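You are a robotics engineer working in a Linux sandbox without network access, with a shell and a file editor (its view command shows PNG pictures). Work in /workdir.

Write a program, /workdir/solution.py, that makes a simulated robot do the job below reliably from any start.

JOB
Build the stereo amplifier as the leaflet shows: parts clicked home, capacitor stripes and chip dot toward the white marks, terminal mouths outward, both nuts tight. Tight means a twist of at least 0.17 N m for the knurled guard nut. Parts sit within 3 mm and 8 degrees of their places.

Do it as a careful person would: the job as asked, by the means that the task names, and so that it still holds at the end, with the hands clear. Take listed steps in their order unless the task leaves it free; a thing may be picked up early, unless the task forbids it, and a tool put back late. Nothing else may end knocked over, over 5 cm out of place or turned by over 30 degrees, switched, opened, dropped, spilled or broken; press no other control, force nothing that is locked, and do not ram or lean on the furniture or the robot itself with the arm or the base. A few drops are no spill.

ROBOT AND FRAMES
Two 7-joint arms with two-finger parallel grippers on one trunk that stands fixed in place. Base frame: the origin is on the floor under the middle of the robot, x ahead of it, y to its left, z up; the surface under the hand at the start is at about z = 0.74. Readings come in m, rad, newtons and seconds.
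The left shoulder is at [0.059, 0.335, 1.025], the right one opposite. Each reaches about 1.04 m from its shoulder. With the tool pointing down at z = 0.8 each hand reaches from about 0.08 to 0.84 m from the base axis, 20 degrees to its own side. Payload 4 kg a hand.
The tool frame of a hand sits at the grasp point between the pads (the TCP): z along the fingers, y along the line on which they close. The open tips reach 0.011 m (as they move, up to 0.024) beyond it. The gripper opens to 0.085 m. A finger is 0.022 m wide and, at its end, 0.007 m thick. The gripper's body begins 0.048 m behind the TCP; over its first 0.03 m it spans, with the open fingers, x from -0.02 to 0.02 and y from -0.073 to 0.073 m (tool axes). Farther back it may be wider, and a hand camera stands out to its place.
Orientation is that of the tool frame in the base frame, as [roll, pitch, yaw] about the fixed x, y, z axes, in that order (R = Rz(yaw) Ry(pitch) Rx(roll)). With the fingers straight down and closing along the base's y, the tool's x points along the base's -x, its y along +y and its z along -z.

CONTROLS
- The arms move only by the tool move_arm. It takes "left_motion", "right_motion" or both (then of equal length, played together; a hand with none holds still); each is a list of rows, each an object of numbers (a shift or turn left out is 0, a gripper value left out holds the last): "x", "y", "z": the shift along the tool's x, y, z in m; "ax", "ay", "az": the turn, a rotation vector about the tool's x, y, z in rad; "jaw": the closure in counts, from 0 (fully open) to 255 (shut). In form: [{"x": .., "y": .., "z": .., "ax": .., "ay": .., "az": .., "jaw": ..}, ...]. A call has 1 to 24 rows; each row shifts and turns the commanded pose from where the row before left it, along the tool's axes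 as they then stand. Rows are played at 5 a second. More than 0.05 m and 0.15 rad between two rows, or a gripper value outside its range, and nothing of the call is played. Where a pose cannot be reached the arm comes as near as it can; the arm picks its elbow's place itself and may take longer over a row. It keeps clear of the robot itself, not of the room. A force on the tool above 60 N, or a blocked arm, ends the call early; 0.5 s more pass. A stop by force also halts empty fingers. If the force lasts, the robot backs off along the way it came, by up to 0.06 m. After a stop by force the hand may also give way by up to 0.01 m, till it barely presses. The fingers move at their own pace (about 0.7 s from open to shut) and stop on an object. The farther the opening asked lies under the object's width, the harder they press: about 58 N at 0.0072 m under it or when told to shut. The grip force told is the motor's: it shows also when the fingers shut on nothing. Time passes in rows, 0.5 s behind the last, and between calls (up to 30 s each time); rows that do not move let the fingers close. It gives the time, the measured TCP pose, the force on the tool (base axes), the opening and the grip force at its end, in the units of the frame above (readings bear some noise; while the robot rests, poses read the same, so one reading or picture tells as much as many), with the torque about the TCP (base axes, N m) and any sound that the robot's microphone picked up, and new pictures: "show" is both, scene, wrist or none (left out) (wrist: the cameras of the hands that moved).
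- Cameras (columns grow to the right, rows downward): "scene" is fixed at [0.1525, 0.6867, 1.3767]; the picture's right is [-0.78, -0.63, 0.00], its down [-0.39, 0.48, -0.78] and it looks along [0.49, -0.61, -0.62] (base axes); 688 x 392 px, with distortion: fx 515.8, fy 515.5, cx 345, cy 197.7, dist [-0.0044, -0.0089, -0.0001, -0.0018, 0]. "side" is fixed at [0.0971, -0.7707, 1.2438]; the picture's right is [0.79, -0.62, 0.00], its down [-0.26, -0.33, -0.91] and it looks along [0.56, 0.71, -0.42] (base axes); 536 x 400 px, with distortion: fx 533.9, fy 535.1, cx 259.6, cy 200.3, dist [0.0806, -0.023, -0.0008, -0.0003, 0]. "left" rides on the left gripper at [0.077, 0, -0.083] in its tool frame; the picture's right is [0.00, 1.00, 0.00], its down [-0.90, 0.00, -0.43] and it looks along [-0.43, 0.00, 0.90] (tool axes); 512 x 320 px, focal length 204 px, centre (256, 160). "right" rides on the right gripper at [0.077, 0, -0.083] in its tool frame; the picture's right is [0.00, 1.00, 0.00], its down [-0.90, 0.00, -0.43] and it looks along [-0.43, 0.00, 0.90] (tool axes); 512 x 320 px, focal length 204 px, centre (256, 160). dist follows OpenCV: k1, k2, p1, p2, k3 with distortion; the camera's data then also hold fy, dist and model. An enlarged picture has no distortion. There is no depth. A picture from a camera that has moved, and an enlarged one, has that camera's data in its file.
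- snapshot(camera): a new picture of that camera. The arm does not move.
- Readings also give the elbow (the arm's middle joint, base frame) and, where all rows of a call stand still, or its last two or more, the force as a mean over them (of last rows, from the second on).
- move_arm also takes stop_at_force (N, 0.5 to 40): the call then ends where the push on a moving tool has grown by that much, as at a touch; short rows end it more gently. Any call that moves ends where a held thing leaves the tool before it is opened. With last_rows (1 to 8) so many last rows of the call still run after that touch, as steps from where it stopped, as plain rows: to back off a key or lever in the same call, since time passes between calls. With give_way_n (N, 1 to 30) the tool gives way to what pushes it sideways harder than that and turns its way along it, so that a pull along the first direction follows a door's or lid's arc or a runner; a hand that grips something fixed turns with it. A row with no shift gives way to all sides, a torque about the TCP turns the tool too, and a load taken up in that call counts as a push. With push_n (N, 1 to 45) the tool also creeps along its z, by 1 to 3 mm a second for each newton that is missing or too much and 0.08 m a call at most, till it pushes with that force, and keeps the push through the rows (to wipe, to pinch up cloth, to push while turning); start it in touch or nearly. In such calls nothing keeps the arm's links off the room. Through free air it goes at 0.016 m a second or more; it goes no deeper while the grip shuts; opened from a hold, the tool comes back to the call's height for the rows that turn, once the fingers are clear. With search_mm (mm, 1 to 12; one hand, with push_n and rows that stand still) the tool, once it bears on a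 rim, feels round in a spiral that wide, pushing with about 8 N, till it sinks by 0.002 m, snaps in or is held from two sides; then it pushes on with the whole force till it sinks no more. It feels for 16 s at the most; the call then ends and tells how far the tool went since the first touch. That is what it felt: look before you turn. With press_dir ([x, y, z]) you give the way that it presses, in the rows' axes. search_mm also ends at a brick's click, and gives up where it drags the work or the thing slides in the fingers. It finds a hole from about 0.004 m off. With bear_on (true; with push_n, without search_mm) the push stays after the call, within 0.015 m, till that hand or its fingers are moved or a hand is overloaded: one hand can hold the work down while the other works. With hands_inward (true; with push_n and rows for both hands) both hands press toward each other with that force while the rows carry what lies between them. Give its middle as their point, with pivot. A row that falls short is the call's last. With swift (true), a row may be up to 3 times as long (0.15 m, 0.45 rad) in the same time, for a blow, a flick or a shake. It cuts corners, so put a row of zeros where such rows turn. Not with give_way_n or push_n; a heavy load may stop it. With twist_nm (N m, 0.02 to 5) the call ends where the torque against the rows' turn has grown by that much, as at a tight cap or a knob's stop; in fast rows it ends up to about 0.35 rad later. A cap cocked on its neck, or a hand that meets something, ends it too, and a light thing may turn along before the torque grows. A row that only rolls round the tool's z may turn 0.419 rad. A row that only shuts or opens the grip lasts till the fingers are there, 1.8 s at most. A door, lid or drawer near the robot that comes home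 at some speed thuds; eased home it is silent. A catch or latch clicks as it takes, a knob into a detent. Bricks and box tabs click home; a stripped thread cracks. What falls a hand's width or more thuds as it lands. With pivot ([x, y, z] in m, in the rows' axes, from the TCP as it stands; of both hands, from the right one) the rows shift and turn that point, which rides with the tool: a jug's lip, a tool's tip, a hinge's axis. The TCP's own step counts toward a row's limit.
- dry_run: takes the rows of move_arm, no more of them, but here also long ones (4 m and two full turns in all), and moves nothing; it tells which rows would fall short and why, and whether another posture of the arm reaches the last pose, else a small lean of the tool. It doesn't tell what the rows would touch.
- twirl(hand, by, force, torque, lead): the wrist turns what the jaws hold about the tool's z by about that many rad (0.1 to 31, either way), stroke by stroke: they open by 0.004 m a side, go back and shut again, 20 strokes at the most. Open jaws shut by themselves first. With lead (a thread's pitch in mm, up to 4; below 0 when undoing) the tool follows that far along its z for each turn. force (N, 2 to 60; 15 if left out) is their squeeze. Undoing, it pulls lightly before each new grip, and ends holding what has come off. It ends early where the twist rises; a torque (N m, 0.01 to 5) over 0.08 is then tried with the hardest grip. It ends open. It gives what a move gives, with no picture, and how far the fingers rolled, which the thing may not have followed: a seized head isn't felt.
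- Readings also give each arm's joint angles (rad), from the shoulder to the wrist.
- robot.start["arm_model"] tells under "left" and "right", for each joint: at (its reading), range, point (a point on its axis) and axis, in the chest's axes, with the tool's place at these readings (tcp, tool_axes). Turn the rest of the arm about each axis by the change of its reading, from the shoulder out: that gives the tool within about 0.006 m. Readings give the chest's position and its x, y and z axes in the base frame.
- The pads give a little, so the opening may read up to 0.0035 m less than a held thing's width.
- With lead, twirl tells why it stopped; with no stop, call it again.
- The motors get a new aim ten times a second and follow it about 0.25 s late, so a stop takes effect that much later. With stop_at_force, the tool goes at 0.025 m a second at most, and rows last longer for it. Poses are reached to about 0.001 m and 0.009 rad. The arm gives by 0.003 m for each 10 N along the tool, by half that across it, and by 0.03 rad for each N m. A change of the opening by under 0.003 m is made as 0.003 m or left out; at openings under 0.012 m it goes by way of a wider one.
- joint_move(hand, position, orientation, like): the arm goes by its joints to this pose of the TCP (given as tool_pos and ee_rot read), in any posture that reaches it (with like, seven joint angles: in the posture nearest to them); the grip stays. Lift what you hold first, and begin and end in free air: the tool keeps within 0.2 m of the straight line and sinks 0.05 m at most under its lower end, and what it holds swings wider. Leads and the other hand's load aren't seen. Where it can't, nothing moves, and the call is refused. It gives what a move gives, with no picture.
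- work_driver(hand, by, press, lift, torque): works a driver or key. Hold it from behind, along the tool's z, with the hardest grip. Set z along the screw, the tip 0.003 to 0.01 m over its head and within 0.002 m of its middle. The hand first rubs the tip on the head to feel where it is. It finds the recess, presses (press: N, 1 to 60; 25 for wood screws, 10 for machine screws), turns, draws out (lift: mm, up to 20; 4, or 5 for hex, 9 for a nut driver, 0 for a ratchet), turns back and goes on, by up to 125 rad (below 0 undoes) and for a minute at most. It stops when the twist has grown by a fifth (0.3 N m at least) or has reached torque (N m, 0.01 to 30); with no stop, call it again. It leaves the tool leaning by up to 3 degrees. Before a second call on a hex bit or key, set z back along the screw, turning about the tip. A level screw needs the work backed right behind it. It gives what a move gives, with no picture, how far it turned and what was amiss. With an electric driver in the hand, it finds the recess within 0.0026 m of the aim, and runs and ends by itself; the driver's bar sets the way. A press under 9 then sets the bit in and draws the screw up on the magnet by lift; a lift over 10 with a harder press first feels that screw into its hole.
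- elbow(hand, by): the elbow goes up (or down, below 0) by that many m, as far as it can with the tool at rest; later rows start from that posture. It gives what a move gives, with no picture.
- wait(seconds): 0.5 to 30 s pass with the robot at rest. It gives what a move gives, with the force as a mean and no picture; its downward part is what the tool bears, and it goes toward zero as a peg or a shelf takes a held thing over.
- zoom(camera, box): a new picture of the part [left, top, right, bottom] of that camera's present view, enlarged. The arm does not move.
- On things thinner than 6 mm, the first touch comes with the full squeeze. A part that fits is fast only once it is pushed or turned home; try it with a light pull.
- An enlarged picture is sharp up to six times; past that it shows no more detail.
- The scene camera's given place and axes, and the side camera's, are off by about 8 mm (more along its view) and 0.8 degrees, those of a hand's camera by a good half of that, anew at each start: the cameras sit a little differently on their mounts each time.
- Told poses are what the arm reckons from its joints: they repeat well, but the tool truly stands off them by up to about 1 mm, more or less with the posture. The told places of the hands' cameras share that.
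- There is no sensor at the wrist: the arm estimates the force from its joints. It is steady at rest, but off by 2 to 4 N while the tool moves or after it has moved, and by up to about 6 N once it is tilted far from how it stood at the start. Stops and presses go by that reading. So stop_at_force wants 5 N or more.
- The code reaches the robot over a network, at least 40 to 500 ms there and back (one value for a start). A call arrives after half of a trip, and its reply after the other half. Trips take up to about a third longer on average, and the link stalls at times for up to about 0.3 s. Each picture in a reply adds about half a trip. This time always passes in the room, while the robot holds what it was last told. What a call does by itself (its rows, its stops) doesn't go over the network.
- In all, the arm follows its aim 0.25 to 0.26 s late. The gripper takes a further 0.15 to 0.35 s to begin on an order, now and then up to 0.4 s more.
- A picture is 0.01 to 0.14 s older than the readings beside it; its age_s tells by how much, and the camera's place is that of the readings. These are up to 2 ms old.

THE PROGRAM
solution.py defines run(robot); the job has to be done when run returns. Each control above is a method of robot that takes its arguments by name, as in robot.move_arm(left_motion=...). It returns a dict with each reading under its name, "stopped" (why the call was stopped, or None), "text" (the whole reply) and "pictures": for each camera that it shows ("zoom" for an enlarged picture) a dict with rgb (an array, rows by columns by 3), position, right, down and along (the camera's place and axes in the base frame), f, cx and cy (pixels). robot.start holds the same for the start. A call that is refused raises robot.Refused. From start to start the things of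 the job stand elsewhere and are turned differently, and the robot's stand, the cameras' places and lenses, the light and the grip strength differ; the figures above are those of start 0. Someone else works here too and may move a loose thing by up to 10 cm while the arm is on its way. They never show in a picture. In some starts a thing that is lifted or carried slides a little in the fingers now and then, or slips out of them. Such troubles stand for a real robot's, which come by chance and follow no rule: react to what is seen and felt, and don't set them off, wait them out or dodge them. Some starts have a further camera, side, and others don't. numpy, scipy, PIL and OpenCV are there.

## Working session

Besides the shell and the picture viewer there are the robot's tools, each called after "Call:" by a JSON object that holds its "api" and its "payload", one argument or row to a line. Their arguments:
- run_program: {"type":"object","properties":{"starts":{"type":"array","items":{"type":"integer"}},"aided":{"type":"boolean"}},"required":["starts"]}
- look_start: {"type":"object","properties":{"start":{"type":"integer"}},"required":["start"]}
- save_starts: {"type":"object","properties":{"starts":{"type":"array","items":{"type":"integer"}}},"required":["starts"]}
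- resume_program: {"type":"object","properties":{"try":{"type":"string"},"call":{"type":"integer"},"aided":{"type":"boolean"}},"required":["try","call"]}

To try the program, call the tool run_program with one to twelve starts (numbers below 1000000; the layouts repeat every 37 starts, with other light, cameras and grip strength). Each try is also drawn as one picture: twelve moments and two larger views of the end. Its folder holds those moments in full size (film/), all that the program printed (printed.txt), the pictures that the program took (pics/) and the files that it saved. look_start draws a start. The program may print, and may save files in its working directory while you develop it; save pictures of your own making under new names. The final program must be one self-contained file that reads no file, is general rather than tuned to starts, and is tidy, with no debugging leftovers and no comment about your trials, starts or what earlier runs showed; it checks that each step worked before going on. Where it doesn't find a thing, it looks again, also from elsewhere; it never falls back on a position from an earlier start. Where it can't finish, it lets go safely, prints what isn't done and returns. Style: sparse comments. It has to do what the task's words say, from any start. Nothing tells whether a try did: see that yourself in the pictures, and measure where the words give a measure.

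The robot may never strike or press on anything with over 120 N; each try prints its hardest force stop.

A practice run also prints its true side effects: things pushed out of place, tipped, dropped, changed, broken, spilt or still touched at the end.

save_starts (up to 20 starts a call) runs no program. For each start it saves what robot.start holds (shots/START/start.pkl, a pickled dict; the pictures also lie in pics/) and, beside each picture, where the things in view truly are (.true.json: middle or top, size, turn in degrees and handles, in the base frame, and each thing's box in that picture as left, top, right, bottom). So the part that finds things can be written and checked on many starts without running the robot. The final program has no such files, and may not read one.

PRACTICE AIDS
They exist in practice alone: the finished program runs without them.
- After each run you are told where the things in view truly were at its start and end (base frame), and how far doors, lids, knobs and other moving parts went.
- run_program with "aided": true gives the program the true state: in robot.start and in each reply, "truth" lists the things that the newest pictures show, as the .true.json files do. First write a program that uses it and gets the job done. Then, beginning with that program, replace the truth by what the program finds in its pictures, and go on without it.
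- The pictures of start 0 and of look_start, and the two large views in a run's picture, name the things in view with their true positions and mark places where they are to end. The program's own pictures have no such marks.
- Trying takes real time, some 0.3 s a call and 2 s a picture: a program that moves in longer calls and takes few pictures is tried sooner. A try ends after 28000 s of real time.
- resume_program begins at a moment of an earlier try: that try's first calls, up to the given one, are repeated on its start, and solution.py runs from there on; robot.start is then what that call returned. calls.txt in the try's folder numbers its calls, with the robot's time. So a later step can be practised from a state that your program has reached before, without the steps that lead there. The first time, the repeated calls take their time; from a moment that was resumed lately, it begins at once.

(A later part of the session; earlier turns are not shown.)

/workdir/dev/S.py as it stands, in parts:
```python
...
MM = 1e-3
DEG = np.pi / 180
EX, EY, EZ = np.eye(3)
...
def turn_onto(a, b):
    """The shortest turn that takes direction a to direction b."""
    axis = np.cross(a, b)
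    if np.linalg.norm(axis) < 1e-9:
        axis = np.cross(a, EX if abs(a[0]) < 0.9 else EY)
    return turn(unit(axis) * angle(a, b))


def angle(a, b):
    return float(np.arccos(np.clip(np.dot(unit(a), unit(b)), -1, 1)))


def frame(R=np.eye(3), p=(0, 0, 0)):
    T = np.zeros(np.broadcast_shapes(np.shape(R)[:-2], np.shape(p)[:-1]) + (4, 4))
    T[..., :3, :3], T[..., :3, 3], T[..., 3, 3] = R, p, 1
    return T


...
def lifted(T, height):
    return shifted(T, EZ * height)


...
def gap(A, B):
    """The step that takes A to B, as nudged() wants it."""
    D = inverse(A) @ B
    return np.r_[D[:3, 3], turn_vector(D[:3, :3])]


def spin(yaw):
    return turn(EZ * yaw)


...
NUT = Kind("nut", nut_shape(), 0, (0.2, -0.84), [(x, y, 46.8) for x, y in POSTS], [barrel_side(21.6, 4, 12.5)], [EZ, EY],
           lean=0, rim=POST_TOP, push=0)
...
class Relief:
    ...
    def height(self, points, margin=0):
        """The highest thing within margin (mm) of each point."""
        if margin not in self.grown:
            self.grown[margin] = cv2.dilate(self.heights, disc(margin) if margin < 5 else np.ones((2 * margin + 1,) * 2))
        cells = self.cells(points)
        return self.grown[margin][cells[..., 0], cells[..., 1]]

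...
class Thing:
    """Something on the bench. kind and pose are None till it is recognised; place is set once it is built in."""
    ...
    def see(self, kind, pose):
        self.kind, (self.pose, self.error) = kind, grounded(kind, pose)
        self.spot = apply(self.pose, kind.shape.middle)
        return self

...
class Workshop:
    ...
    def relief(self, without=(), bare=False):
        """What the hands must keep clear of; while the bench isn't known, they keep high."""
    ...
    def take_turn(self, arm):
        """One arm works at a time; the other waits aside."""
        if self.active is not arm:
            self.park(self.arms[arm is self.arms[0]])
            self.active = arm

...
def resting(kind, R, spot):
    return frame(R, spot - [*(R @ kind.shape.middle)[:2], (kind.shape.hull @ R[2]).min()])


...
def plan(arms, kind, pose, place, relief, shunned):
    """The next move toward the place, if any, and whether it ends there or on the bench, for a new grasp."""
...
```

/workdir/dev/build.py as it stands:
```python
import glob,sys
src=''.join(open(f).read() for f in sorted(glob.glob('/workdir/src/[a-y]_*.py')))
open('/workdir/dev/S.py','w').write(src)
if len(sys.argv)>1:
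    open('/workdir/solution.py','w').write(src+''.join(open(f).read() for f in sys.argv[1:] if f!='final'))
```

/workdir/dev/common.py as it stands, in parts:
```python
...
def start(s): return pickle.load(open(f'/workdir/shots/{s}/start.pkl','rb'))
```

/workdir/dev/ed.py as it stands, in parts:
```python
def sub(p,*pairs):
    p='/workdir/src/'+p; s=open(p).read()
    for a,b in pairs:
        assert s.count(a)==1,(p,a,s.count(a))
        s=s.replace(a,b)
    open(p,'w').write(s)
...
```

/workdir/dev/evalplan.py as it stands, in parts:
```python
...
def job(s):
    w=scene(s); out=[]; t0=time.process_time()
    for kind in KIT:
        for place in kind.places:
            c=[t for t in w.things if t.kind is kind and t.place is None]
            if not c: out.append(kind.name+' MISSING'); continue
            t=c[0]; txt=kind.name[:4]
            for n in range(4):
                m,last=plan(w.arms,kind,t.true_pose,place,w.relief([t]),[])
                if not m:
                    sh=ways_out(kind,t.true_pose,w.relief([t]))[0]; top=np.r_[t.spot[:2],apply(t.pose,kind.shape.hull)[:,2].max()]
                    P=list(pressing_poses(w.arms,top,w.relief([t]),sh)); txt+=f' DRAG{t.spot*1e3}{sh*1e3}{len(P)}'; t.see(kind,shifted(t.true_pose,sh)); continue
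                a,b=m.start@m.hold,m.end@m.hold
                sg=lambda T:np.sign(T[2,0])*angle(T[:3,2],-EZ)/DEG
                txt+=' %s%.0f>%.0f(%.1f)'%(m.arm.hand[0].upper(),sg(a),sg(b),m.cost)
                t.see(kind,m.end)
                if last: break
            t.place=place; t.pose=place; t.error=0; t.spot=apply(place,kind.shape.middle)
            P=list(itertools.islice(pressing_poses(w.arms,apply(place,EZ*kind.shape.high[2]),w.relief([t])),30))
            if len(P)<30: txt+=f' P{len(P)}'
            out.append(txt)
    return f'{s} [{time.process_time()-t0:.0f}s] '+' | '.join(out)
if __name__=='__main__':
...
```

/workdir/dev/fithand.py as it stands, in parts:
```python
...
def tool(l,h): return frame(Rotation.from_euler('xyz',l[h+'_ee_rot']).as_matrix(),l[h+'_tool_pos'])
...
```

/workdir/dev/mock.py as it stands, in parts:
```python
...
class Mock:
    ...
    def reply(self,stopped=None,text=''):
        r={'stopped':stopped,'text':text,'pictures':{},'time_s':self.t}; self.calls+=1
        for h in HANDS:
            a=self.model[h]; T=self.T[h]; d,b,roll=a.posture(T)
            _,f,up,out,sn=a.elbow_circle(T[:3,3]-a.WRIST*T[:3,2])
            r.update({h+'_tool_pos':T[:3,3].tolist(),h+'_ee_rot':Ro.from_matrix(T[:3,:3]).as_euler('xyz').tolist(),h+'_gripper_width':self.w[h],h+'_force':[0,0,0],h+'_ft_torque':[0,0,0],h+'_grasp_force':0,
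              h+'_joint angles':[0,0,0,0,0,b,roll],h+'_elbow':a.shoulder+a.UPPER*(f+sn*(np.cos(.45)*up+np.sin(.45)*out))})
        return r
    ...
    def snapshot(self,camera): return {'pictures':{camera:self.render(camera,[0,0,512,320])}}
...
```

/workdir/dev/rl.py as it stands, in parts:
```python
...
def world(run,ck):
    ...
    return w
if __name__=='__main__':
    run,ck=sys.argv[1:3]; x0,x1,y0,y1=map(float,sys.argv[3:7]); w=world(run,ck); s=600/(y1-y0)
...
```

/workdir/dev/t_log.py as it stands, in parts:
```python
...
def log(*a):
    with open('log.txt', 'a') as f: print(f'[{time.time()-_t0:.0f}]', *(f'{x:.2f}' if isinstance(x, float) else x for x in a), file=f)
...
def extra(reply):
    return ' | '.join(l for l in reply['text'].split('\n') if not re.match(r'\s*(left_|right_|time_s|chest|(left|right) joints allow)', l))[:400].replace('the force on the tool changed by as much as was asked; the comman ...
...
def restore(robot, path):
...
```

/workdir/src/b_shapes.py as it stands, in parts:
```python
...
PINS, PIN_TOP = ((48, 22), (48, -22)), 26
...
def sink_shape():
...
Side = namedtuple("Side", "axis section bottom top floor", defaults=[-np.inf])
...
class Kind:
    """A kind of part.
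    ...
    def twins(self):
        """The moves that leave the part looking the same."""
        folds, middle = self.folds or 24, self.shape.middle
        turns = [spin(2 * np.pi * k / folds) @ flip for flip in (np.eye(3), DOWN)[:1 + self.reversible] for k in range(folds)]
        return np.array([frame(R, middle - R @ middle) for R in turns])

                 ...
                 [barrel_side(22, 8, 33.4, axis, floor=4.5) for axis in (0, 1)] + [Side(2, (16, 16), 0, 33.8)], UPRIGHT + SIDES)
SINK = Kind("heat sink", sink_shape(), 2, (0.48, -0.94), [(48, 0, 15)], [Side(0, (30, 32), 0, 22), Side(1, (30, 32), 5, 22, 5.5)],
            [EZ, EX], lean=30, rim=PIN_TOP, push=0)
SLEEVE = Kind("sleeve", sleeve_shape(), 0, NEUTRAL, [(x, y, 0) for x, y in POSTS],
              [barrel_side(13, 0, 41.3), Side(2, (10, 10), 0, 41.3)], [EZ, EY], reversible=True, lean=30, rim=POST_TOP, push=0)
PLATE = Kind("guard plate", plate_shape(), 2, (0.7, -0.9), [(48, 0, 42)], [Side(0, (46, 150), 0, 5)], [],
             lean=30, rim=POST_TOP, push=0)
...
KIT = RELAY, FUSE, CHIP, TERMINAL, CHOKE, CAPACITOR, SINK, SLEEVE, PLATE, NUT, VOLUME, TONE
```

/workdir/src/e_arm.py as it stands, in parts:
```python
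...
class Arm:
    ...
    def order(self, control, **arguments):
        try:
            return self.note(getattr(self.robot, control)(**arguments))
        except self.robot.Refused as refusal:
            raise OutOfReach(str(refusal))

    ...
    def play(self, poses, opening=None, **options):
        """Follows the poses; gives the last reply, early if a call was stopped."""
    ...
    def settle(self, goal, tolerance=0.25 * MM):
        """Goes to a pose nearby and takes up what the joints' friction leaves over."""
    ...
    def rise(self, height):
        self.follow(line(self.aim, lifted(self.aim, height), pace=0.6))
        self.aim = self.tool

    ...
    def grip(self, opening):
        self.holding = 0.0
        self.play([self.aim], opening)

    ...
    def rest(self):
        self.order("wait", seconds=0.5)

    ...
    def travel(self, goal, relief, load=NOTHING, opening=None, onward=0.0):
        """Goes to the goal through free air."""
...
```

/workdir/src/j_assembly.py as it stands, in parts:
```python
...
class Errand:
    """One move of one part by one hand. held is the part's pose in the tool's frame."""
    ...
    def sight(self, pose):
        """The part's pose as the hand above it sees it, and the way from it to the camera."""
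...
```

```bash
cd /workdir; sed -n 170,204p src/b_shapes.py; cat dev/ed.py; cat > dev/allposes.py <<'EOF'
from rl import *
from scipy.spatial import ConvexHull
from multiprocessing import Pool
import time
def stable(kind):
    H=kind.shape.hull; c=ConvexHull(H); ups=[]
    for eq in c.equations:
        n=eq[:3]; on=H[np.abs(H@n+eq[3])<0.15e-3]; R=turn_onto(-n,EZ)
        P=((on@R.T)[:,:2]*1e3).astype(np.float32); m=(R@kind.shape.middle)[:2]*1e3
        if cv2.pointPolygonTest(cv2.convexHull(P),tuple(map(float,m)),True)>0.3 and all((kind.twins[:,:3,:3]@-n@u).max()<np.cos(.3) for u in ups): ups.append(-n)
    return ups
def job(a):
    k,up,spot,yaw=a; kind=KIT[k]; w=world('022_start55','p0'); w.things=[t for t in w.things if t.kind is PLATE]
    for kk in KIT[:k]:
        for p in kk.places:
            t=Thing(None).see(kk,p); t.place=p; w.things.append(t)
    if k>KIT.index(PLATE): w.things=w.things[1:]
    spot=np.r_[spot,0]; spot[2]=w.relief().height(spot[None])[0]
    t=Thing(None).see(kind,resting(kind,spin(yaw)@turn_onto(up,EZ),spot)); w.things.append(t); txt=f'{kind.name} up{up.round(1)} {spot*1e3}'; t0=time.process_time()
    for n in range(5):
        m,last=plan(w.arms,kind,t.true_pose,kind.places[-1],w.relief([t]),[])
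        if not m: txt+=' NONE'; break
        sg=lambda T:np.sign(T[2,0])*angle(T[:3,2],-EZ)/DEG
        txt+=' %s%.0f>%.0f w%.0f(%.1f)'%(m.arm.hand[0].upper(),sg(m.start@m.hold),sg(m.end@m.hold),m.width*1e3,m.cost); t.see(kind,m.end)
        if last: break
    else: txt+=' LOOP'
    return txt+f' [{time.process_time()-t0:.0f}s]'
if __name__=='__main__':
    jobs=[(k,up,spot,yaw) for k,kind in enumerate(KIT) if kind is not PLATE and (len(sys.argv)<2 or kind.name[:4] in sys.argv[1:]) for up in stable(kind) for spot,yaw in (((-.15,-.2),.5),)]
    for r in Pool(2).imap(job,jobs): print(r,flush=True)
EOF
cd dev; python3 - <<'EOF'
from ed import *
sub('b_shapes.py',('''SINK = Kind("heat sink", sink_shape(), 2, (0.48, -0.94), [(48, 0, 15)], [Side(0, (30, 32), 0, 22), Side(1, (30, 32), 5, 22, 5.5)],
            [EZ, EX], lean=30, rim=PIN_TOP, push=0)''','''SINK = Kind("heat sink", sink_shape(), 2, (0.48, -0.94), [(48, 0, 15)],
            [Side(0, (30, 32), 0, 22), Side(1, (30, 32), 5, 22, 5.5), Side(1, (30, 54.3), 0, 4.2)],
            [EZ, EX], lean=30, rim=PIN_TOP, push=0)'''))
EOF
python3 build.py; timeout 560 python3 allposes.py
```

```text
    shape = Shape().prism(oblong(width, depth), 0, height, "plain", "glossy")
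    return shape.mark(oblong(*letters), 2, height, "rough", traced=False).finish()


def bored(shape, radius, bottom, top=None):
    shape.mark(circle(radius, corners=12), 2, bottom, None, -1)
    return (shape if top is None else shape.mark(circle(radius, corners=12), 2, top, None)).finish()


def sleeve_shape():
    return bored(Shape().prism(circle(6.5), 0, 41.3, "shaded", "plain"), 2.8, 0, 41.3)


def nut_shape():
    shape = Shape().prism(circle(6.15), 0, 4.05, "glossy", traced="bs").prism(circle(10.75), 4.05, 12.5, "glossy")
    return bored(shape, 2.85, 0, 12.5)


def knob_shape(radius):
    shape = Shape().prism(circle(radius), 0, 15.45, "glossy")
    return bored(shape.prism(circle(radius), 15.45, 16.65, None, "plain", circle(radius - 0.95), "t"), 3, 0)


# Two faces of a block on which the pads can close along an axis; the pads stay above the floor.
Side = namedtuple("Side", "axis section bottom top floor", defaults=[-np.inf])


def box_sides(width, depth, bottom, top):
    return [Side(axis, (width, depth), bottom, top) for axis in range(3)]


def barrel_side(diameter, bottom, top, axis=0, floor=-np.inf):
    return Side(axis, np.roll([diameter, 3], axis), bottom, top, floor)


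def sub(p,*pairs):
    p='/workdir/src/'+p; s=open(p).read()
    for a,b in pairs:
        assert s.count(a)==1,(p,a,s.count(a))
        s=s.replace(a,b)
    open(p,'w').write(s)
def span(p,a,b,new):
    p='/workdir/src/'+p; s=open(p).read(); i=s.index(a); j=s.index(b,i); open(p,'w').write(s[:i]+new+s[j:])
relay up[0. 0. 1.] [-150. -200.  -28.] L0>0 w16(1.7) [0s]
relay up[-1. -0. -0.] [-150. -200.  -28.] L50>-40 w19(6.2) [1s]
relay up[-0.  1. -0.] [-150. -200.  -28.] R60>-30 w16(4.4) [0s]
relay up[-0. -0. -1.] [-150. -200.  -28.] R60>-30 w16(4.1) R60>-30 w16(4.3) [5s]
fuse up[-1. -0. -0.] [-150. -200.  -28.] L50>-40 w19(10.9) [1s]
fuse up[ 0. -1. -0.] [-150. -200.  -28.] R-40>50 w5(5.3) [1s]
fuse up[ 0. -0. -1.] [-150. -200.  -28.] NONE [3s]
fuse up[-0.  -0.9  0.3] [-150. -200.  -28.] R-41>30 w5(3.3) [0s]
fuse up[-0.  0.  1.] [-150. -200.  -28.] R20>20 w5(2.3) [1s]
chip up[0. 0. 1.] [-150. -200.  -28.] L0>0 w16(1.7) [0s]
chip up[-1. -0. -0.] [-150. -200.  -28.] R-30>60 w20(4.7) L0>0 w16(1.7) [4s]
chip up[-0.  1. -0.] [-150. -200.  -28.] R60>-30 w16(3.7) L0>0 w16(1.7) [4s]
chip up[ 0. -1. -0.] [-150. -200.  -28.] R-30>60 w16(7.2) [0s]
chip up[ 1. -0. -0.] [-150. -200.  -28.] L-30>60 w20(4.1) L0>0 w16(1.7) [4s]
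chip up[-0. -0. -1.] [-150. -200.  -28.] R50>-40 w16(4.1) R60>-30 w16(5.2) [4s]
terminal up[0. 0. 1.] [-150. -200.  -28.] L0>0 w14(1.6) [0s]
terminal up[-1. -0. -0.] [-150. -200.  -28.] L40>-50 w14(5.5) [0s]
terminal up[-0.  1. -0.] [-150. -200.  -28.] R50>-40 w20(4.8) [0s]
terminal up[ 0. -1. -0.] [-150. -200.  -28.] R-40>50 w20(5.7) [0s]
terminal up[ 1. -0. -0.] [-150. -200.  -28.] L-40>50 w14(3.2) L0>0 w14(1.6) [5s]
terminal up[-0. -0. -1.] [-150. -200.  -28.] R50>-40 w20(3.8) R60>-30 w20(4.6) [5s]
choke up[0. 0. 1.] [-150. -200.  -28.] L0>0 w17(1.8) [0s]
choke up[-1. -0. -0.] [-150. -200.  -28.] L40>-50 w17(6.6) [1s]
choke up[-0. -0. -1.] [-150. -200.  -28.] R60>-30 w17(4.4) R60>-30 w17(4.9) [3s]
capacitor up[-0.7 -0.7 -0.2] [-150. -200.  -28.] R27>-20 w34(2.5) R60>-30 w22(4.4) [4s]
capacitor up[-0.7  0.7 -0.2] [-150. -200.  -28.] L27>-20 w34(2.5) L60>-30 w22(4.4) [4s]
capacitor up[ 0.7  0.7 -0.2] [-150. -200.  -28.] L-36>10 w34(2.8) L60>-30 w22(4.4) [4s]
capacitor up[ 0.7 -0.7 -0.2] [-150. -200.  -28.] L-18>30 w34(2.6) R60>-30 w22(4.4) [4s]
capacitor up[0. 0. 1.] [-150. -200.  -28.] R0>0 w22(2.1) [0s]
capacitor up[-0. -1. -0.] [-150. -200.  -28.] R-40>50 w22(4.8) [0s]
capacitor up[-1.  0. -0.] [-150. -200.  -28.] L40>-50 w22(5.1) [0s]
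capacitor up[-0.  1. -0.] [-150. -200.  -28.] R60>-30 w22(6.9) [0s]
capacitor up[ 1. -0. -0.] [-150. -200.  -28.] L-30>60 w22(3.2) R0>0 w22(2.1) [4s]
capacitor up[ 0. -0. -1.] [-150. -200.  -28.] NONE [0s]
heat sink up[0. 0. 1.] [-150. -200.  -28.] L0>0 w30(1.6) [1s]
heat sink up[-1. -0. -0.] [-150. -200.  -28.] L-30>60 w32(3.5) L0>0 w30(1.6) [3s]
heat sink up[-0.   0.9 -0.5] [-150. -200.  -28.] NONE [12s]
heat sink up[-0. -0. -1.] [-150. -200.  -28.] L-40>50 w54(3.2) L60>-30 w54(4.4) [4s]
sleeve up[-0.5  0.9  0. ] [-150. -200.  -28.] R60>-30 w13(6.3) [1s]
sleeve up[-0. -0.  1.] [-150. -200.  -28.] R0>0 w13(2.3) [2s]
nut up[0.5 0.9 0. ] [-150. -200.  -28.] R-30>60 w22(5.9) R0>0 w22(3.0) [1s]
nut up[-0.  0. -1.] [-150. -200.  -28.] R60>-30 w22(8.1) R-30>60 w22(5.2) R0>0 w22(3.0) [3s]
nut up[ 0. -0.  1.] [-150. -200.  -28.] R0>0 w22(3.1) [0s]
volume knob up[-1.   0.3 -0. ] [-150. -200.  -28.] R-40>50 w29(4.0) L0>0 w29(2.2) [2s]
volume knob up[-0. -0.  1.] [-150. -200.  -28.] L0>0 w29(2.2) [0s]
volume knob up[-0.  0. -1.] [-150. -200.  -28.] R50>-40 w29(3.8) L-40>50 w29(3.9) L0>0 w29(2.2) [4s]
tone knob up[-1.  -0.3  0. ] [-150. -200.  -28.] L-0>-0 w21(2.1) L-30>60 w21(4.4) L0>0 w21(2.3) [3s]
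tone knob up[-0.8 -0.2 -0.6] [-150. -200.  -28.] R-18>20 w21(2.3) R-30>60 w21(4.4) R0>0 w21(2.3) [4s]
tone knob up[-0. -0.  1.] [-150. -200.  -28.] L0>0 w21(2.3) [0s]
tone knob up[ 0. -0. -1.] [-150. -200.  -28.] R-40>50 w21(4.3) R-30>60 w21(4.4) R0>0 w21(2.3) [4s]
```

```bash
cd /workdir; grep -n "def capacitor_shape" -A12 src/b_shapes.py; grep -n "def fuse_shape" -A10 src/b_shapes.py; cd dev; python3 - <<'EOF'
from ed import *
sub('b_shapes.py',('''            [EZ, EX], lean=30, rim=PIN_TOP, push=0)''','''            [EZ, EX, -EZ], lean=30, rim=PIN_TOP, push=0)'''))
EOF
python3 build.py; timeout 560 python3 allposes.py heat; grep -h TWIST ../runs/023_start*/log.txt | cut -c1-330
```

```text
122:def capacitor_shape():
123-    shape = Shape().prism(oblong(22.75, 22.75), 0, 3.4, "plain").prism(circle(10.4), 3.4, 7.9, None, traced="")
124-    shape.prism(circle(11), 7.9, 33.4, "dark", "glossy", traced="st").mark(circle(8.85), 2, 33.8, "glossy")
125-    for normal in (heading(151.5 * DEG), heading(208.5 * DEG)):
126-        shape.lines.append(((11.1 * normal + 8 * EZ) * MM, (11.1 * normal + 33 * EZ) * MM, normal, normal, False))
127-    shape.mark(oblong(10.5, 25.8, 0, 20.8), 0, -10.5, "pale", -1, traced=False)
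128-    shape.mark(oblong(6, 9, -7, 21.3), 0, 9, "glossy", traced=False)
129-    return shape.mark(oblong(12, 9, 3, 21.3), 1, -9.5, "rough", -1, traced=False).finish()
130-
131-
132-def chip_shape():
133-    shape = Shape().prism(oblong(15.55, 19.6), 0, 12.15, "plain")
134-    for side in (1, -1):
146:def fuse_shape():
147-    shape = Shape().prism(oblong(4.8, 18.6), 6.3, 18.45, "plain", "glossy")
148-    for y in (-4.6, 4.6):
149-        shape.prism(oblong(0.8, 5, 0, y), 0, 6.3, None, traced="bs")
150-    return shape.finish()
151-
152-
153-def sink_shape():
154-    shape = Shape().prism(oblong(29.6, 54), 0, 4.2, "glossy")
155-    for k in range(8):
156-        shape.prism(oblong(29.6, 1.35, 0, (k - 3.5) * 4.38), 4.2, 22.1, "glossy", traced="st")
heat sink up[0. 0. 1.] [-150. -200.  -28.] L0>0 w30(1.6) [1s]
heat sink up[-1. -0. -0.] [-150. -200.  -28.] L-30>60 w32(3.5) L0>0 w30(1.6) [4s]
heat sink up[-0.   0.9 -0.5] [-150. -200.  -28.] R-38>20 w30(2.3) L60>-30 w54(3.5) L60>-30 w54(3.7) [12s]
heat sink up[-0. -0. -1.] [-150. -200.  -28.] L-40>50 w54(3.2) L60>-30 w54(4.4) [5s]
[3081] TWIST left 20.80 0.000:-0.12 0.002:-0.12 0.014:-0.13 0.025:-0.26 0.027:-0.20 0.037:-0.26 0.047:-0.24 0.058:-0.27 0.060:-0.28 0.070:-0.26 0.080:-0.25 0.086:-0.21 0.095:-0.33 0.105:-0.31 0.109:-0.13 0.117:-0.25 0.128:-0.28 0.133:-0.16 0.142:-0.22 0.152:-0.22 0.157:-0.13 0.168:-0.26 0.177:-0.20 0.180:-0.23 0.189:-0.17
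[3200] TWIST right 20.50 0.000:0.09 -0.000:0.13 0.010:0.00 0.014:-0.04 0.023:-0.06 0.033:-0.05 0.042:-0.04 0.043:-0.08 0.054:-0.28 0.061:-0.21 0.066:-0.21 0.073:-0.06 0.080:-0.28 0.087:-0.25 0.100:-0.21 0.107:-0.30 0.110:-0.36 0.124:-0.22 0.129:-0.24 0.140:-0.30 0.148:-0.23 0.152:-0.42
[3638] TWIST left 22.00 0.000:-0.13 0.004:-0.33 0.009:-0.25 0.014:-0.29 0.030:-0.23 0.035:-0.20 0.041:-0.17 0.046:-0.26 0.060:-0.24 0.067:-0.19 0.072:-0.14 0.077:-0.19 0.091:-0.16 0.098:-0.12 0.104:-0.15 0.115:-0.13 0.123:-0.09 0.128:-0.11 0.142:-0.20 0.145:-0.09 0.157:-0.20 0.161:-0.18 0.168:-0.25 0.177:-0.23 0.183:-0.33
[3791] TWIST right 22.00 0.000:0.00 0.004:-0.07 0.011:-0.13 0.016:-0.23 0.023:-0.16 0.039:-0.22 0.044:-0.11 0.049:-0.10 0.056:-0.22 0.070:-0.22 0.075:-0.10 0.081:-0.08 0.088:-0.14 0.100:-0.23 0.107:-0.12 0.112:-0.18 0.125:-0.22 0.135:-0.15 0.138:-0.20 0.145:-0.24 0.152:-0.21 0.165:-0.18 0.171:-0.18 0.178:-0.15 0.185:-0.30
[3129] TWIST right 20.40 0.000:-0.17 0.011:-0.16 0.023:-0.14 0.023:-0.13 0.035:-0.13 0.045:-0.05 0.049:-0.05 0.061:-0.04 0.067:-0.02 0.080:-0.02 0.080:-0.03 0.093:-0.12 0.101:-0.16 0.103:-0.13 0.110:-0.30 0.120:-0.45
[3275] TWIST left 20.40 0.000:-0.07 0.003:-0.14 0.012:-0.16 0.023:-0.23 0.027:-0.20 0.033:-0.21 0.045:-0.34 0.050:-0.16 0.061:-0.33 0.071:-0.21 0.076:-0.14 0.085:-0.33 0.090:-0.18 0.101:-0.33 0.110:-0.25 0.115:-0.21 0.124:-0.23 0.132:-0.27 0.138:-0.39 0.147:-0.21 0.157:-0.25 0.162:-0.31 0.170:-0.38 0.183:-0.26 0.187:-0.17
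[3390] TWIST left 20.70 0.000:-0.02 0.005:-0.14 0.008:-0.01 0.017:0.02 0.024:-0.14 0.035:-0.16 0.042:0.01 0.050:0.04 0.059:0.08 0.066:0.01 0.073:0.03 0.080:0.09 0.091:0.20 0.097:0.23 0.108:0.23 0.117:0.06 0.125:0.15 0.136:0.24 0.145:0.06 0.148:0.20 0.157:0.05 0.167:0.14 0.178:0.09 0.180:0.09 0.190:0.07
[3525] TWIST right 20.40 0.000:0.09 0.002:0.03 0.009:-0.03 0.018:-0.03 0.027:-0.04 0.037:-0.07 0.048:-0.03 0.049:0.05 0.060:0.01 0.070:-0.03 0.072:0.04 0.082:-0.01 0.095:-0.06 0.105:-0.03 0.107:0.00 0.119:0.00 0.123:0.01 0.135:-0.06 0.137:-0.07 0.147:-0.09 0.156:-0.17 0.163:-0.17 0.170:-0.17 0.177:-0.17 0.182:-0.29
[3090] TWIST right 20.30 0.000:-0.29 0.011:-0.38 0.011:-0.35 0.021:-0.23 0.032:-0.29 0.036:-0.35 0.046:-0.35 0.056:-0.35 0.058:-0.28 0.069:-0.39 0.079:-0.36 0.087:-0.25 0.098:-0.38 0.102:-0.29 0.112:-0.29 0.114:-0.31 0.126:-0.35 0.137:-0.33 0.140:-0.29 0.149:-0.35 0.158:-0.24 0.168:-0.33 0.172:-0.37 0.180:-0.29 0.189:-0.45
[3207] TWIST left 20.30 0.000:-0.11 0.003:-0.13 0.008:-0.29 0.019:-0.13 0.023:-0.14 0.033:-0.23 0.038:-0.18 0.049:-0.26 0.059:-0.21 0.062:-0.16 0.073:-0.22 0.082:-0.36 0.085:-0.21 0.096:-0.28 0.106:-0.32 0.111:-0.28 0.122:-0.27 0.131:-0.33 0.137:-0.30 0.146:-0.42
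[3342] TWIST left 20.40 0.000:0.02 0.006:-0.09 0.015:-0.02 0.023:-0.02 0.032:0.02 0.043:0.03 0.051:0.01 0.053:0.10 0.064:0.03 0.074:0.10 0.077:0.11 0.088:0.05 0.098:0.12 0.112:0.14 0.112:0.16 0.126:0.15 0.130:0.17 0.142:0.08 0.144:0.02 0.153:0.04 0.161:-0.11 0.170:-0.15 0.177:-0.04 0.182:-0.16 0.187:-0.04
[3477] TWIST right 20.40 0.000:-0.14 0.000:-0.18 0.011:-0.24 0.021:-0.22 0.032:-0.31 0.034:-0.29 0.042:-0.33 0.053:-0.34 0.056:-0.27 0.067:-0.40 0.077:-0.31 0.086:-0.14 0.095:-0.40 0.098:-0.26 0.107:-0.35 0.117:-0.35 0.121:-0.30 0.130:-0.37 0.140:-0.36 0.149:-0.45
[3172] TWIST right 20.40 0.000:0.05 0.008:0.03 0.011:0.04 0.019:0.00 0.031:0.10 0.040:0.10 0.042:0.16 0.052:0.11 0.065:0.12 0.073:0.18 0.073:0.11 0.084:0.09 0.096:0.11 0.106:0.08 0.110:0.10 0.122:0.10 0.124:0.15 0.136:0.08 0.139:0.09 0.153:0.20 0.157:0.20 0.167:0.08 0.178:0.03 0.180:0.11 0.188:0.00
[3336] TWIST left 20.40 0.000:-0.13 0.000:-0.08 0.012:-0.12 0.015:-0.09 0.028:-0.09 0.031:-0.04 0.043:-0.08 0.047:-0.05 0.059:-0.15 0.064:-0.12 0.076:-0.22 0.080:-0.12 0.092:-0.31 0.096:-0.12 0.108:-0.36 0.113:-0.21 0.123:-0.23 0.129:-0.28 0.139:-0.35 0.144:-0.24 0.157:-0.14 0.160:-0.09 0.171:-0.11 0.178:-0.07 0.188:-0.12
[3388] TWIST right 21.60 0.000:-0.09 0.002:-0.21 0.011:-0.29 0.021:-0.35 0.027:-0.23 0.037:-0.34 0.042:-0.19 0.051:-0.32 0.061:-0.27 0.067:-0.16 0.075:-0.32 0.086:-0.34 0.090:-0.16 0.100:-0.33 0.110:-0.32 0.115:-0.26 0.125:-0.35 0.137:-0.27 0.142:-0.29 0.147:-0.29 0.157:-0.29 0.161:-0.17 0.171:-0.17 0.182:-0.37 0.186:-0.35
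[3554] TWIST left 20.50 0.000:0.15 0.010:-0.04 0.012:0.11 0.023:0.06 0.031:0.06 0.044:0.06 0.044:-0.02 0.054:0.01 0.063:-0.04 0.071:-0.05 0.073:0.02 0.082:-0.08 0.089:-0.17 0.096:-0.17 0.103:-0.11 0.108:-0.18 0.120:-0.33 0.127:-0.28 0.133:-0.31 0.145:-0.33 0.150:-0.33 0.161:-0.33 0.167:-0.20 0.172:-0.25 0.183:-0.44
```

```bash
cd /workdir; cat dev/t_res.py; for s in 64 66 67 68 69 70 71 99; do echo $s $(grep -h "CKPT p18" runs/023_start$s/log.txt) ; grep -h "twirl" runs/023_start$s/log.txt | cut -c1-260 | tail -2; done; head -c 600 shots/1/pics/*scene*.true.json
```

```text
def run(robot):
    w = restore(robot, '/workdir/runs/016_start24/p8.ck'); a = w.arms[1]; a.aim = a.tool; T0 = a.tool.copy()
    log('start', T0[:3, 3] * 1e3)
    for skew, tw, r in ((.25, 0, 3), (0, 0, 3), (.12, 0, 3), (0, 2, 3), (0, -2, 3), (.25, 2, 3), (.25, -2, 3), (0, 0, 2)):
        a.rise(0.005); T = frame(spin(tw * DEG) @ T0[:3, :3], T0[:3, 3])
        a.settle(lifted(T, 0.003)); a.feel_down(T0[2, 3] - 6 * MM); p = a.tool[:3, 3].copy()
        way = a.tool[:3, :3].T @ unit(skew * unit((a.shoulder - a.tool[:3, 3]) * [1, 1, 0]) - EZ); t = a.reply['time_s']
        reply = a.play([a.aim] * 6, push_n=10, press_dir=way.tolist(), search_mm=r)
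        log('EXP', skew, tw, r, 'touch', (p - T0[:3, 3]) * 1e3, 'end', (a.tool[:3, 3] - T0[:3, 3]) * 1e3, a.force, reply['time_s'] - t, extra(reply)[:150])
        a.ease_off()
64 [2946] CKPT p18 time 1869.90 cpu 102.39 MB 239
[2584] twirl [ 43.9 -99.   74.1] [-0.8  2.3  0.4] 31.30 fingers rolled: 15.533 | strokes: 6
[2684] twirl [ 43.2 -97.3  72.7] [-0.3 -0.1 -0.6] 31.30 fingers rolled: 5.079 | strokes: 4 | stopped: the twist at the wrist rose to the torque asked for
66 [3476] CKPT p18 time 2240.90 cpu 139.81 MB 258
[3148] twirl [ 44.7 -98.5  74.9] [ 0.2 -1.7 -1.2] 30.10 fingers rolled: 15.708 | strokes: 6
[3228] twirl [ 45.1 -99.1  74.9] [-1.2 -1.5 -0.2] 31.30 fingers rolled: 5.411 | strokes: 4 | stopped: the twist at the wrist rose to the torque asked for
67 [3042] CKPT p18 time 1850.50 cpu 88.14 MB 237
[2664] twirl [ 48.3 -98.   73.7] [-1.   0.5 -1.1] 31.30 fingers rolled: 15.708 | strokes: 6
[2763] twirl [ 48.5 -98.3  72.6] [-1.9  2.3 -0.8] 31.30 fingers rolled: 5.411 | strokes: 4 | stopped: the twist at the wrist rose to the torque asked for
68 [3265] CKPT p18 time 1951.70 cpu 97.90 MB 213
[2972] twirl [ 48.1 -96.2  78.6] [-1.4  0.6 -0.1] 31.20 fingers rolled: 15.533 | strokes: 6
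[3051] twirl [ 47.6 -96.5  78.4] [-0.3  1.4 -1. ] 31.20 fingers rolled: 5.358 | strokes: 4 | stopped: the twist at the wrist rose to the torque asked for
69 [2957] CKPT p18 time 1746.40 cpu 96.06 MB 237
[2636] twirl [ 49.  -97.9  74.8] [ 0.2  1.  -1.4] 32.50 fingers rolled: 15.708 | strokes: 6
[2729] twirl [ 48.6 -98.2  75.1] [-0.4  0.3 -1.6] 32.00 fingers rolled: 4.712 | strokes: 4 | stopped: the twist at the wrist rose to the torque asked for
70 [3190] CKPT p18 time 2075.30 cpu 100.50 MB 237
[2803] twirl [ 46.5 -98.   75.6] [ 0.5 -1.6  2.1] 31.20 fingers rolled: 15.708 | strokes: 6
[2877] twirl [ 47.1 -98.4  75.5] [ 0.2 -0.3 -0.7] 31.20 fingers rolled: 4.782 | strokes: 4 | stopped: the twist at the wrist rose to the torque asked for
71 [3030] CKPT p18 time 1972.30 cpu 89.79 MB 236
[2639] twirl [ 48.9 -96.2  72.6] [-2.1  0.4  1.5] 31.20 fingers rolled: 15.708 | strokes: 6
[2777] twirl [ 46.8 -94.8  73. ] [-1.9  0.5  1. ] 31.20 fingers rolled: 4.957 | strokes: 4 | stopped: the twist at the wrist rose to the torque asked for
99 [3233] CKPT p18 time 2215.80 cpu 94.85 MB 237
[2885] twirl [ 48.9 -96.7  73.2] [1.4 1.7 0.2] 31.30 fingers rolled: 15.533 | strokes: 6
[2989] twirl [ 48.9 -96.4  72.5] [-0.1  0.3 -0. ] 31.30 fingers rolled: 5.777 | strokes: 4 | stopped: the twist at the wrist rose to the torque asked for
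{"time_s": 0.0, "things": [{"name": "amplifier chassis", "centre": [0.571, 0.1, 0.787], "size": [0.318, 0.16, 0.079], "yaw": -90.0, "tilt": 0, "foot_top_z": [0.748, 0.827], "box": [249, 185, 402, 273]}, {"name": "spacer sleeve", "centre": [0.555, -0.109, 0.769], "size": [0.013, 0.013, 0.042], "yaw": 169.0, "tilt": 0, "foot_top_z": [0.748, 0.79], "box": [418, 240, 427, 250]}, {"name": "spacer sleeve", "centre": [0.65, -0.179, 0.769], "size": [0.013, 0.013, 0.042], "yaw": 150.0, "tilt": 0, "foot_top_z": [0.748, 0.79], "box": [453, 201, 463, 212]}, {"name": "heat sink", "centre": [0.831, 0.466, 0
```

```bash
cd /workdir; grep -n "1951\.\|195[0-3]\." runs/023_start68/calls.txt | cut -c1-120; grep -n "CKPT p1[3-5]" runs/023_start68/log.txt
cat > dev/t_res.py <<'EOF'

def run(robot):
    w = restore(robot, '/workdir/runs/023_start68/p18.ck')
    def tr(arm):
        T = robot.snapshot(camera=arm.hand)['truth']; T = T['things'] if isinstance(T, dict) else T
        return [(t['name'][:9], t['centre'], t['yaw']) for t in T if 'nut' in t['name'] or 'chassis' in t['name']]
    for thing in [t for t in w.things if t.kind is NUT]:
        move, last = plan(w.arms, NUT, thing.pose, thing.pose, w.relief([thing]), [])
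        e = Errand(w, thing, move); arm = move.arm; w.take_turn(arm)
        arm.travel(lifted(move.start @ move.hold, 0.05), w.relief(), opening=e.opening, onward=0.053)
        pose, ray = e.sight(move.start); arm.settle(lifted(pose @ move.hold, .02)); arm.settle(pose @ move.hold, 0.5 * MM)
        def tq(): return arm.reply[arm.hand + '_ft_torque'][2]
        out = []
        for s in [-.02] * 6 + [.02] * 6:
            arm.play([arm.aim @ frame(spin(s))] * 3); out.append(f'{tq():.2f}')
        log('FREE', *out, tr(arm))
        arm.grip(0.0); arm.rest(); T0 = arm.tool; log('gripped', tq(), arm.reply[arm.hand + '_grasp_force'], arm.opening * 1e3, arm.joints, tr(arm))
        for k in range(16):
            out = []
            for j in range(4):
                arm.play([arm.aim @ frame(spin(.02))] * 3); out.append(f'{tq():.2f}')
            log('TW', f'{gap(T0, arm.tool)[5] / DEG:.1f}', *out, arm.force, tr(arm), extra(arm.reply))
            if tq() > 1.5: break
        arm.grip(e.opening); log('open', tq(), tr(arm)); arm.rise(.05)
EOF
cd dev; python3 build.py t_log.py t_res.py
```

```text
1132:1132 1950.5 s move_arm
1133:1133 1951.7 s move_arm
1134:1134 1951.9 s dry_run
708:[2164] CKPT p13 time 1335.30 cpu 84.57 MB 213
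750:[2629] CKPT p14 time 1597.40 cpu 88.50 MB 213
775:[3054] CKPT p15 time 1815.30 cpu 90.16 MB 213
```

Call:
{"api": "resume_program", "payload": {
  "try": "023_start68",
  "call": 1133,
  "aided": true
}}

```text
start 68: the program ran to its end; ended at 2180 s after 227 calls; force stops 0; side effects: none; picture: runs/024_start68/film.png
truly, at the start (base frame, m): amplifier chassis middle [0.571, 0.05, 0.787], turned -90.0 degrees; spacer sleeve middle [0.726, -0.235, 0.769], turned 37.0 degrees; spacer sleeve middle [0.504, -0.352, 0.761], turned 82.0 degrees; heat sink middle [0.591, 0.303, 0.759], turned 169.0 degrees; guard plate middle [0.706, 0.05, 0.762], turned -90.0 degrees; amplifier chip middle [0.704, 0.221, 0.754], turned 126.0 degrees; relay middle [0.692, 0.43, 0.751], turned -103.0 degrees; blade fuse middle [0.792, 0.305, 0.743], turned 17.0 degrees; smoothing capacitor middle [0.514, 0.487, 0.751], turned -94.0 degrees; output choke middle [0.652, 0.276, 0.755], turned 5.0 degrees; terminal block middle [0.737, -0.112, 0.755], turned -114.0 degrees; small tone knob middle [0.722, -0.314, 0.756], turned 29.0 degrees; knurled guard nut middle [0.707, -0.404, 0.746], turned 49.0 degrees; smoothing capacitor middle [0.776, 0.405, 0.751], turned -159.0 degrees; output choke middle [0.707, 0.337, 0.755], turned 26.0 degrees; terminal block middle [0.444, 0.107, 0.747], turned 135.0 degrees
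truly, at the end (base frame, m): amplifier chassis middle [0.572, 0.05, 0.787], turned -90.0 degrees; spacer sleeve middle [0.62, 0.101, 0.789], turned 116.0 degrees; spacer sleeve middle [0.618, -0.093, 0.789], turned -157.0 degrees; heat sink middle [0.62, 0.004, 0.794], turned -90.0 degrees; guard plate middle [0.619, 0.003, 0.812], turned -90.0 degrees; amplifier chip middle [0.619, 0.004, 0.777], turned -90.0 degrees; relay middle [0.571, 0.005, 0.778], turned 90.0 degrees; blade fuse middle [0.572, 0.088, 0.778], turned 90.0 degrees; smoothing capacitor middle [0.619, -0.057, 0.787], turned -90.0 degrees; output choke middle [0.572, 0.047, 0.777], turned 180.0 degrees; terminal block middle [0.571, -0.085, 0.779], turned -91.0 degrees; small tone knob middle [0.522, 0.029, 0.783], turned 20.0 degrees; knurled guard nut middle [0.619, -0.093, 0.821], turned 143.0 degrees; smoothing capacitor middle [0.62, 0.065, 0.787], turned -90.0 degrees; output choke middle [0.571, -0.037, 0.777], turned -180.0 degrees; terminal block middle [0.521, -0.085, 0.779], turned -90.0 degrees
```

```bash
cd /workdir; grep "FREE\|TW\|gripped\|open" runs/024_start68/log.txt | cut -c1-260 | sed 's/amplifier/ch/; s/knurled g/nut/'
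```

```text
[2496] FREE 0.03 0.06 -0.05 0.01 0.00 0.05 -0.02 0.02 0.11 0.07 0.27 -0.14 [('ch', [0.571, 0.05, 0.787], -90.0), ('nut', [0.619, -0.093, 0.821], -170.0)]
[2503] gripped -0.15 57.40 21.60 [ 0.6  0.9  0.4  1.2 -0.3  1.1 -1.7] [('ch', [0.571, 0.05, 0.787], -90.0), ('nut', [0.619, -0.093, 0.821], -170.0)]
[2520] TW 4.5 0.07 0.23 0.17 0.07 [-1.4 -1.5  0.6] [('ch', [0.571, 0.05, 0.787], -90.0), ('nut', [0.619, -0.093, 0.821], -170.0)] 
[2537] TW 8.9 0.03 0.16 0.09 0.06 [-2.   0.2  1.1] [('ch', [0.571, 0.05, 0.787], -90.0), ('nut', [0.619, -0.093, 0.821], -170.0)] 
[2556] TW 13.6 0.11 0.05 -0.05 0.06 [-3.1  0.7  1.1] [('ch', [0.571, 0.05, 0.787], -90.0), ('nut', [0.619, -0.093, 0.821], -170.0)] 
[2575] TW 17.6 0.09 0.16 0.08 0.34 [-3.5  0.   1.2] [('ch', [0.571, 0.05, 0.787], -90.0), ('nut', [0.619, -0.093, 0.821], -170.0)] 
[2597] TW 22.2 0.40 0.18 0.30 0.28 [-5.  -0.4  1.2] [('ch', [0.571, 0.05, 0.787], -90.0), ('nut', [0.619, -0.093, 0.821], -170.0)] 
[2618] TW 26.8 0.36 0.29 0.44 0.46 [-4.6  0.6  0.9] [('ch', [0.571, 0.05, 0.787], -90.0), ('nut', [0.619, -0.093, 0.821], -170.0)] 
[2638] TW 31.4 0.35 0.40 0.31 0.19 [-4.1 -0.2  0.8] [('ch', [0.571, 0.05, 0.787], -90.0), ('nut', [0.619, -0.093, 0.821], -170.0)] 
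[2658] TW 35.8 0.20 0.32 0.36 0.23 [-4.2  0.4  1.1] [('ch', [0.571, 0.05, 0.787], -90.0), ('nut', [0.619, -0.093, 0.821], -170.0)] 
[2678] TW 40.3 0.51 0.59 0.47 0.43 [-4.6  0.3  1.1] [('ch', [0.571, 0.05, 0.787], -90.0), ('nut', [0.619, -0.093, 0.821], -170.0)] 
[2698] TW 45.1 0.48 0.60 0.40 0.57 [-4.4  0.1  1.3] [('ch', [0.571, 0.05, 0.787], -90.0), ('nut', [0.619, -0.093, 0.821], -170.0)] 
[2716] TW 49.4 0.55 0.36 0.36 0.61 [-4.2  0.2  1.5] [('ch', [0.571, 0.05, 0.787], -90.0), ('nut', [0.619, -0.093, 0.821], -170.0)] 
[2735] TW 54.1 0.45 0.48 0.35 0.44 [-4.3  0.4  1.2] [('ch', [0.572, 0.05, 0.787], -90.0), ('nut', [0.619, -0.093, 0.821], -170.0)] 
[2752] TW 58.7 0.54 0.33 0.54 0.66 [-4.5 -0.2  1.3] [('ch', [0.572, 0.05, 0.787], -90.0), ('nut', [0.619, -0.093, 0.821], -170.0)] 
[2768] TW 63.4 0.63 0.49 0.28 0.68 [-4.1  0.3  1. ] [('ch', [0.572, 0.05, 0.787], -90.0), ('nut', [0.619, -0.093, 0.821], -170.0)] 
[2788] TW 68.1 0.38 0.55 0.40 0.25 [-0.2 -1.6 -2.4] [('ch', [0.572, 0.05, 0.787], -90.0), ('nut', [0.619, -0.093, 0.821], -170.0)] 
[2805] TW 72.7 0.16 0.12 0.45 0.35 [-0.8 -1.6 -2.5] [('ch', [0.572, 0.05, 0.787], -90.0), ('nut', [0.619, -0.093, 0.821], -170.0)] 
[2809] open 0.21 [('ch', [0.572, 0.05, 0.787], -90.0), ('nut', [0.619, -0.093, 0.821], -170.0)]
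[2836] FREE -0.07 0.03 0.05 0.04 0.04 0.02 0.03 0.00 -0.06 -0.07 -0.10 -0.14 [('ch', [0.572, 0.05, 0.787], -90.0), ('nut', [0.619, -0.093, 0.821], -170.0)]
[2843] gripped -0.27 56.70 21.60 [ 0.3  0.9 -0.1  1.2  0.1  1.1  1.1] [('ch', [0.572, 0.05, 0.787], -90.0), ('nut', [0.619, -0.093, 0.821], -170.0)]
[2861] TW 4.4 -0.16 -0.14 -0.17 -0.19 [ 2.3  1.6 -0.4] [('ch', [0.572, 0.05, 0.787], -90.0), ('nut', [0.619, -0.093, 0.821], -170.0)] 
[2880] TW 9.3 -0.20 -0.22 -0.33 -0.14 [-0.4 -0.1 -1.1] [('ch', [0.572, 0.05, 0.787], -90.0), ('nut', [0.619, -0.093, 0.821], -169.0)] 
[2899] TW 13.4 -0.11 0.04 0.05 0.04 [-2.8 -0.6 -0.6] [('ch', [0.572, 0.05, 0.787], -90.0), ('nut', [0.619, -0.093, 0.821], -171.0)] 
[2918] TW 18.0 0.15 0.04 0.03 0.04 [-1.1 -0.8 -1.4] [('ch', [0.572, 0.05, 0.787], -90.0), ('nut', [0.619, -0.093, 0.821], -175.0)] 
[2935] TW 22.6 0.20 -0.14 0.15 -0.07 [-0.6  1.2 -1. ] [('ch', [0.572, 0.05, 0.787], -90.0), ('nut', [0.619, -0.093, 0.821], -179.0)] 
[2953] TW 26.8 0.09 -0.05 0.06 0.17 [-1.1  0.3 -0.5] [('ch', [0.571, 0.05, 0.787], -90.0), ('nut', [0.619, -0.093, 0.821], 178.0)] 
[2974] TW 31.5 0.26 0.14 0.10 0.02 [-0.7  1.1 -0.5] [('ch', [0.571, 0.05, 0.787], -90.0), ('nut', [0.619, -0.093, 0.821], 173.0)] 
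[2997] TW 35.9 0.07 0.19 0.33 0.29 [-0.5  0.9 -0.8] [('ch', [0.571, 0.05, 0.787], -90.0), ('nut', [0.619, -0.093, 0.821], 170.0)] 
[3019] TW 40.6 0.15 0.17 0.24 0.51 [ 0.3  1.  -0.6] [('ch', [0.571, 0.05, 0.787], -90.0), ('nut', [0.619, -0.093, 0.821], 165.0)] 
[3039] TW 45.2 0.31 0.18 0.31 0.49 [-0.4  0.9 -1.3] [('ch', [0.571, 0.05, 0.787], -90.0), ('nut', [0.619, -0.093, 0.821], 161.0)] 
[3057] TW 49.6 0.50 0.39 0.31 0.44 [-0.7  0.8 -1.1] [('ch', [0.571, 0.05, 0.787], -90.0), ('nut', [0.619, -0.093, 0.821], 157.0)] 
[3075] TW 54.4 0.27 0.06 0.35 0.21 [-0.8  0.7 -1.1] [('ch', [0.571, 0.05, 0.787], -90.0), ('nut', [0.619, -0.093, 0.821], 153.0)] 
[3092] TW 58.7 0.22 0.35 0.37 0.42 [-3.6  1.  -1.6] [('ch', [0.572, 0.05, 0.787], -90.0), ('nut', [0.619, -0.093, 0.821], 150.0)] 
[3108] TW 63.6 0.42 0.39 0.25 0.34 [-3.6  1.5 -1.3] [('ch', [0.572, 0.05, 0.787], -90.0), ('nut', [0.619, -0.093, 0.821], 147.0)] 
[3125] TW 68.3 0.21 0.49 0.26 0.34 [-4.2  1.1 -0.1] [('ch', [0.572, 0.05, 0.787], -90.0), ('nut', [0.619, -0.093, 0.821], 145.0)] 
[3141] TW 72.9 0.13 0.22 0.12 0.20 [-2.7  2.9 -0.9] [('ch', [0.572, 0.05, 0.787], -90.0), ('nut', [0.619, -0.093, 0.821], 143.0)] 
[3144] open -0.14 [('ch', [0.572, 0.05, 0.787], -90.0), ('nut', [0.619, -0.093, 0.821], 143.0)]
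```

```bash
cd /workdir; cat > dev/t_res.py <<'EOF'

def run(robot):
    w = restore(robot, '/workdir/runs/023_start68/p18.ck')
    def tr(arm):
        T = robot.snapshot(camera=arm.hand)['truth']; T = T['things'] if isinstance(T, dict) else T
        return [(t['centre'][:2], t['yaw']) for t in T if 'nut' in t['name'] or 'chassis' in t['name']]
    thing = [t for t in w.things if t.kind is NUT and t.spot[1] < 0][0]
    move, last = plan(w.arms, NUT, thing.pose, thing.pose, w.relief([thing]), [])
    e = Errand(w, thing, move); arm = move.arm; w.take_turn(arm)
    arm.travel(lifted(move.start @ move.hold, 0.05), w.relief(), opening=e.opening, onward=0.053)
    pose, ray = e.sight(move.start); arm.settle(lifted(pose @ move.hold, .02)); arm.settle(pose @ move.hold, 0.5 * MM)
    def tq(): return arm.reply[arm.hand + '_ft_torque'][2]
    def tw(by, force, torque):
        r = arm.order("twirl", hand=arm.hand, by=by, force=force, torque=torque, lead=float(np.copysign(0.8, by))); arm.aim = arm.tool
        log('TWIRL', by, force, torque, tr(arm), arm.tool[:3, 3] * 1e3, extra(r))
    log('start', tr(arm))
    for k in range(4):
        tw(0.6, 60, 0.5)
        tw(-2.0 - 0.5 * k, 60, 1.0)
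        tw(25, 20, 0.26)
    tw(-1.5, 60, 1.0)
    arm.grip(0.0); arm.rest()
    arm.play([arm.aim @ frame(spin(-.1 * k)) for k in range(6)])
    for k in range(30):
        out = []
        for j in range(4):
            arm.play([arm.aim @ frame(spin(.025))] * 3); out.append(tq())
        log('TW', np.mean(out), tr(arm), extra(arm.reply))
    arm.grip(e.opening); log('open', tq(), tr(arm)); arm.rise(.05)
EOF
cd dev; python3 build.py t_log.py t_res.py
```

```text
(no output)
```

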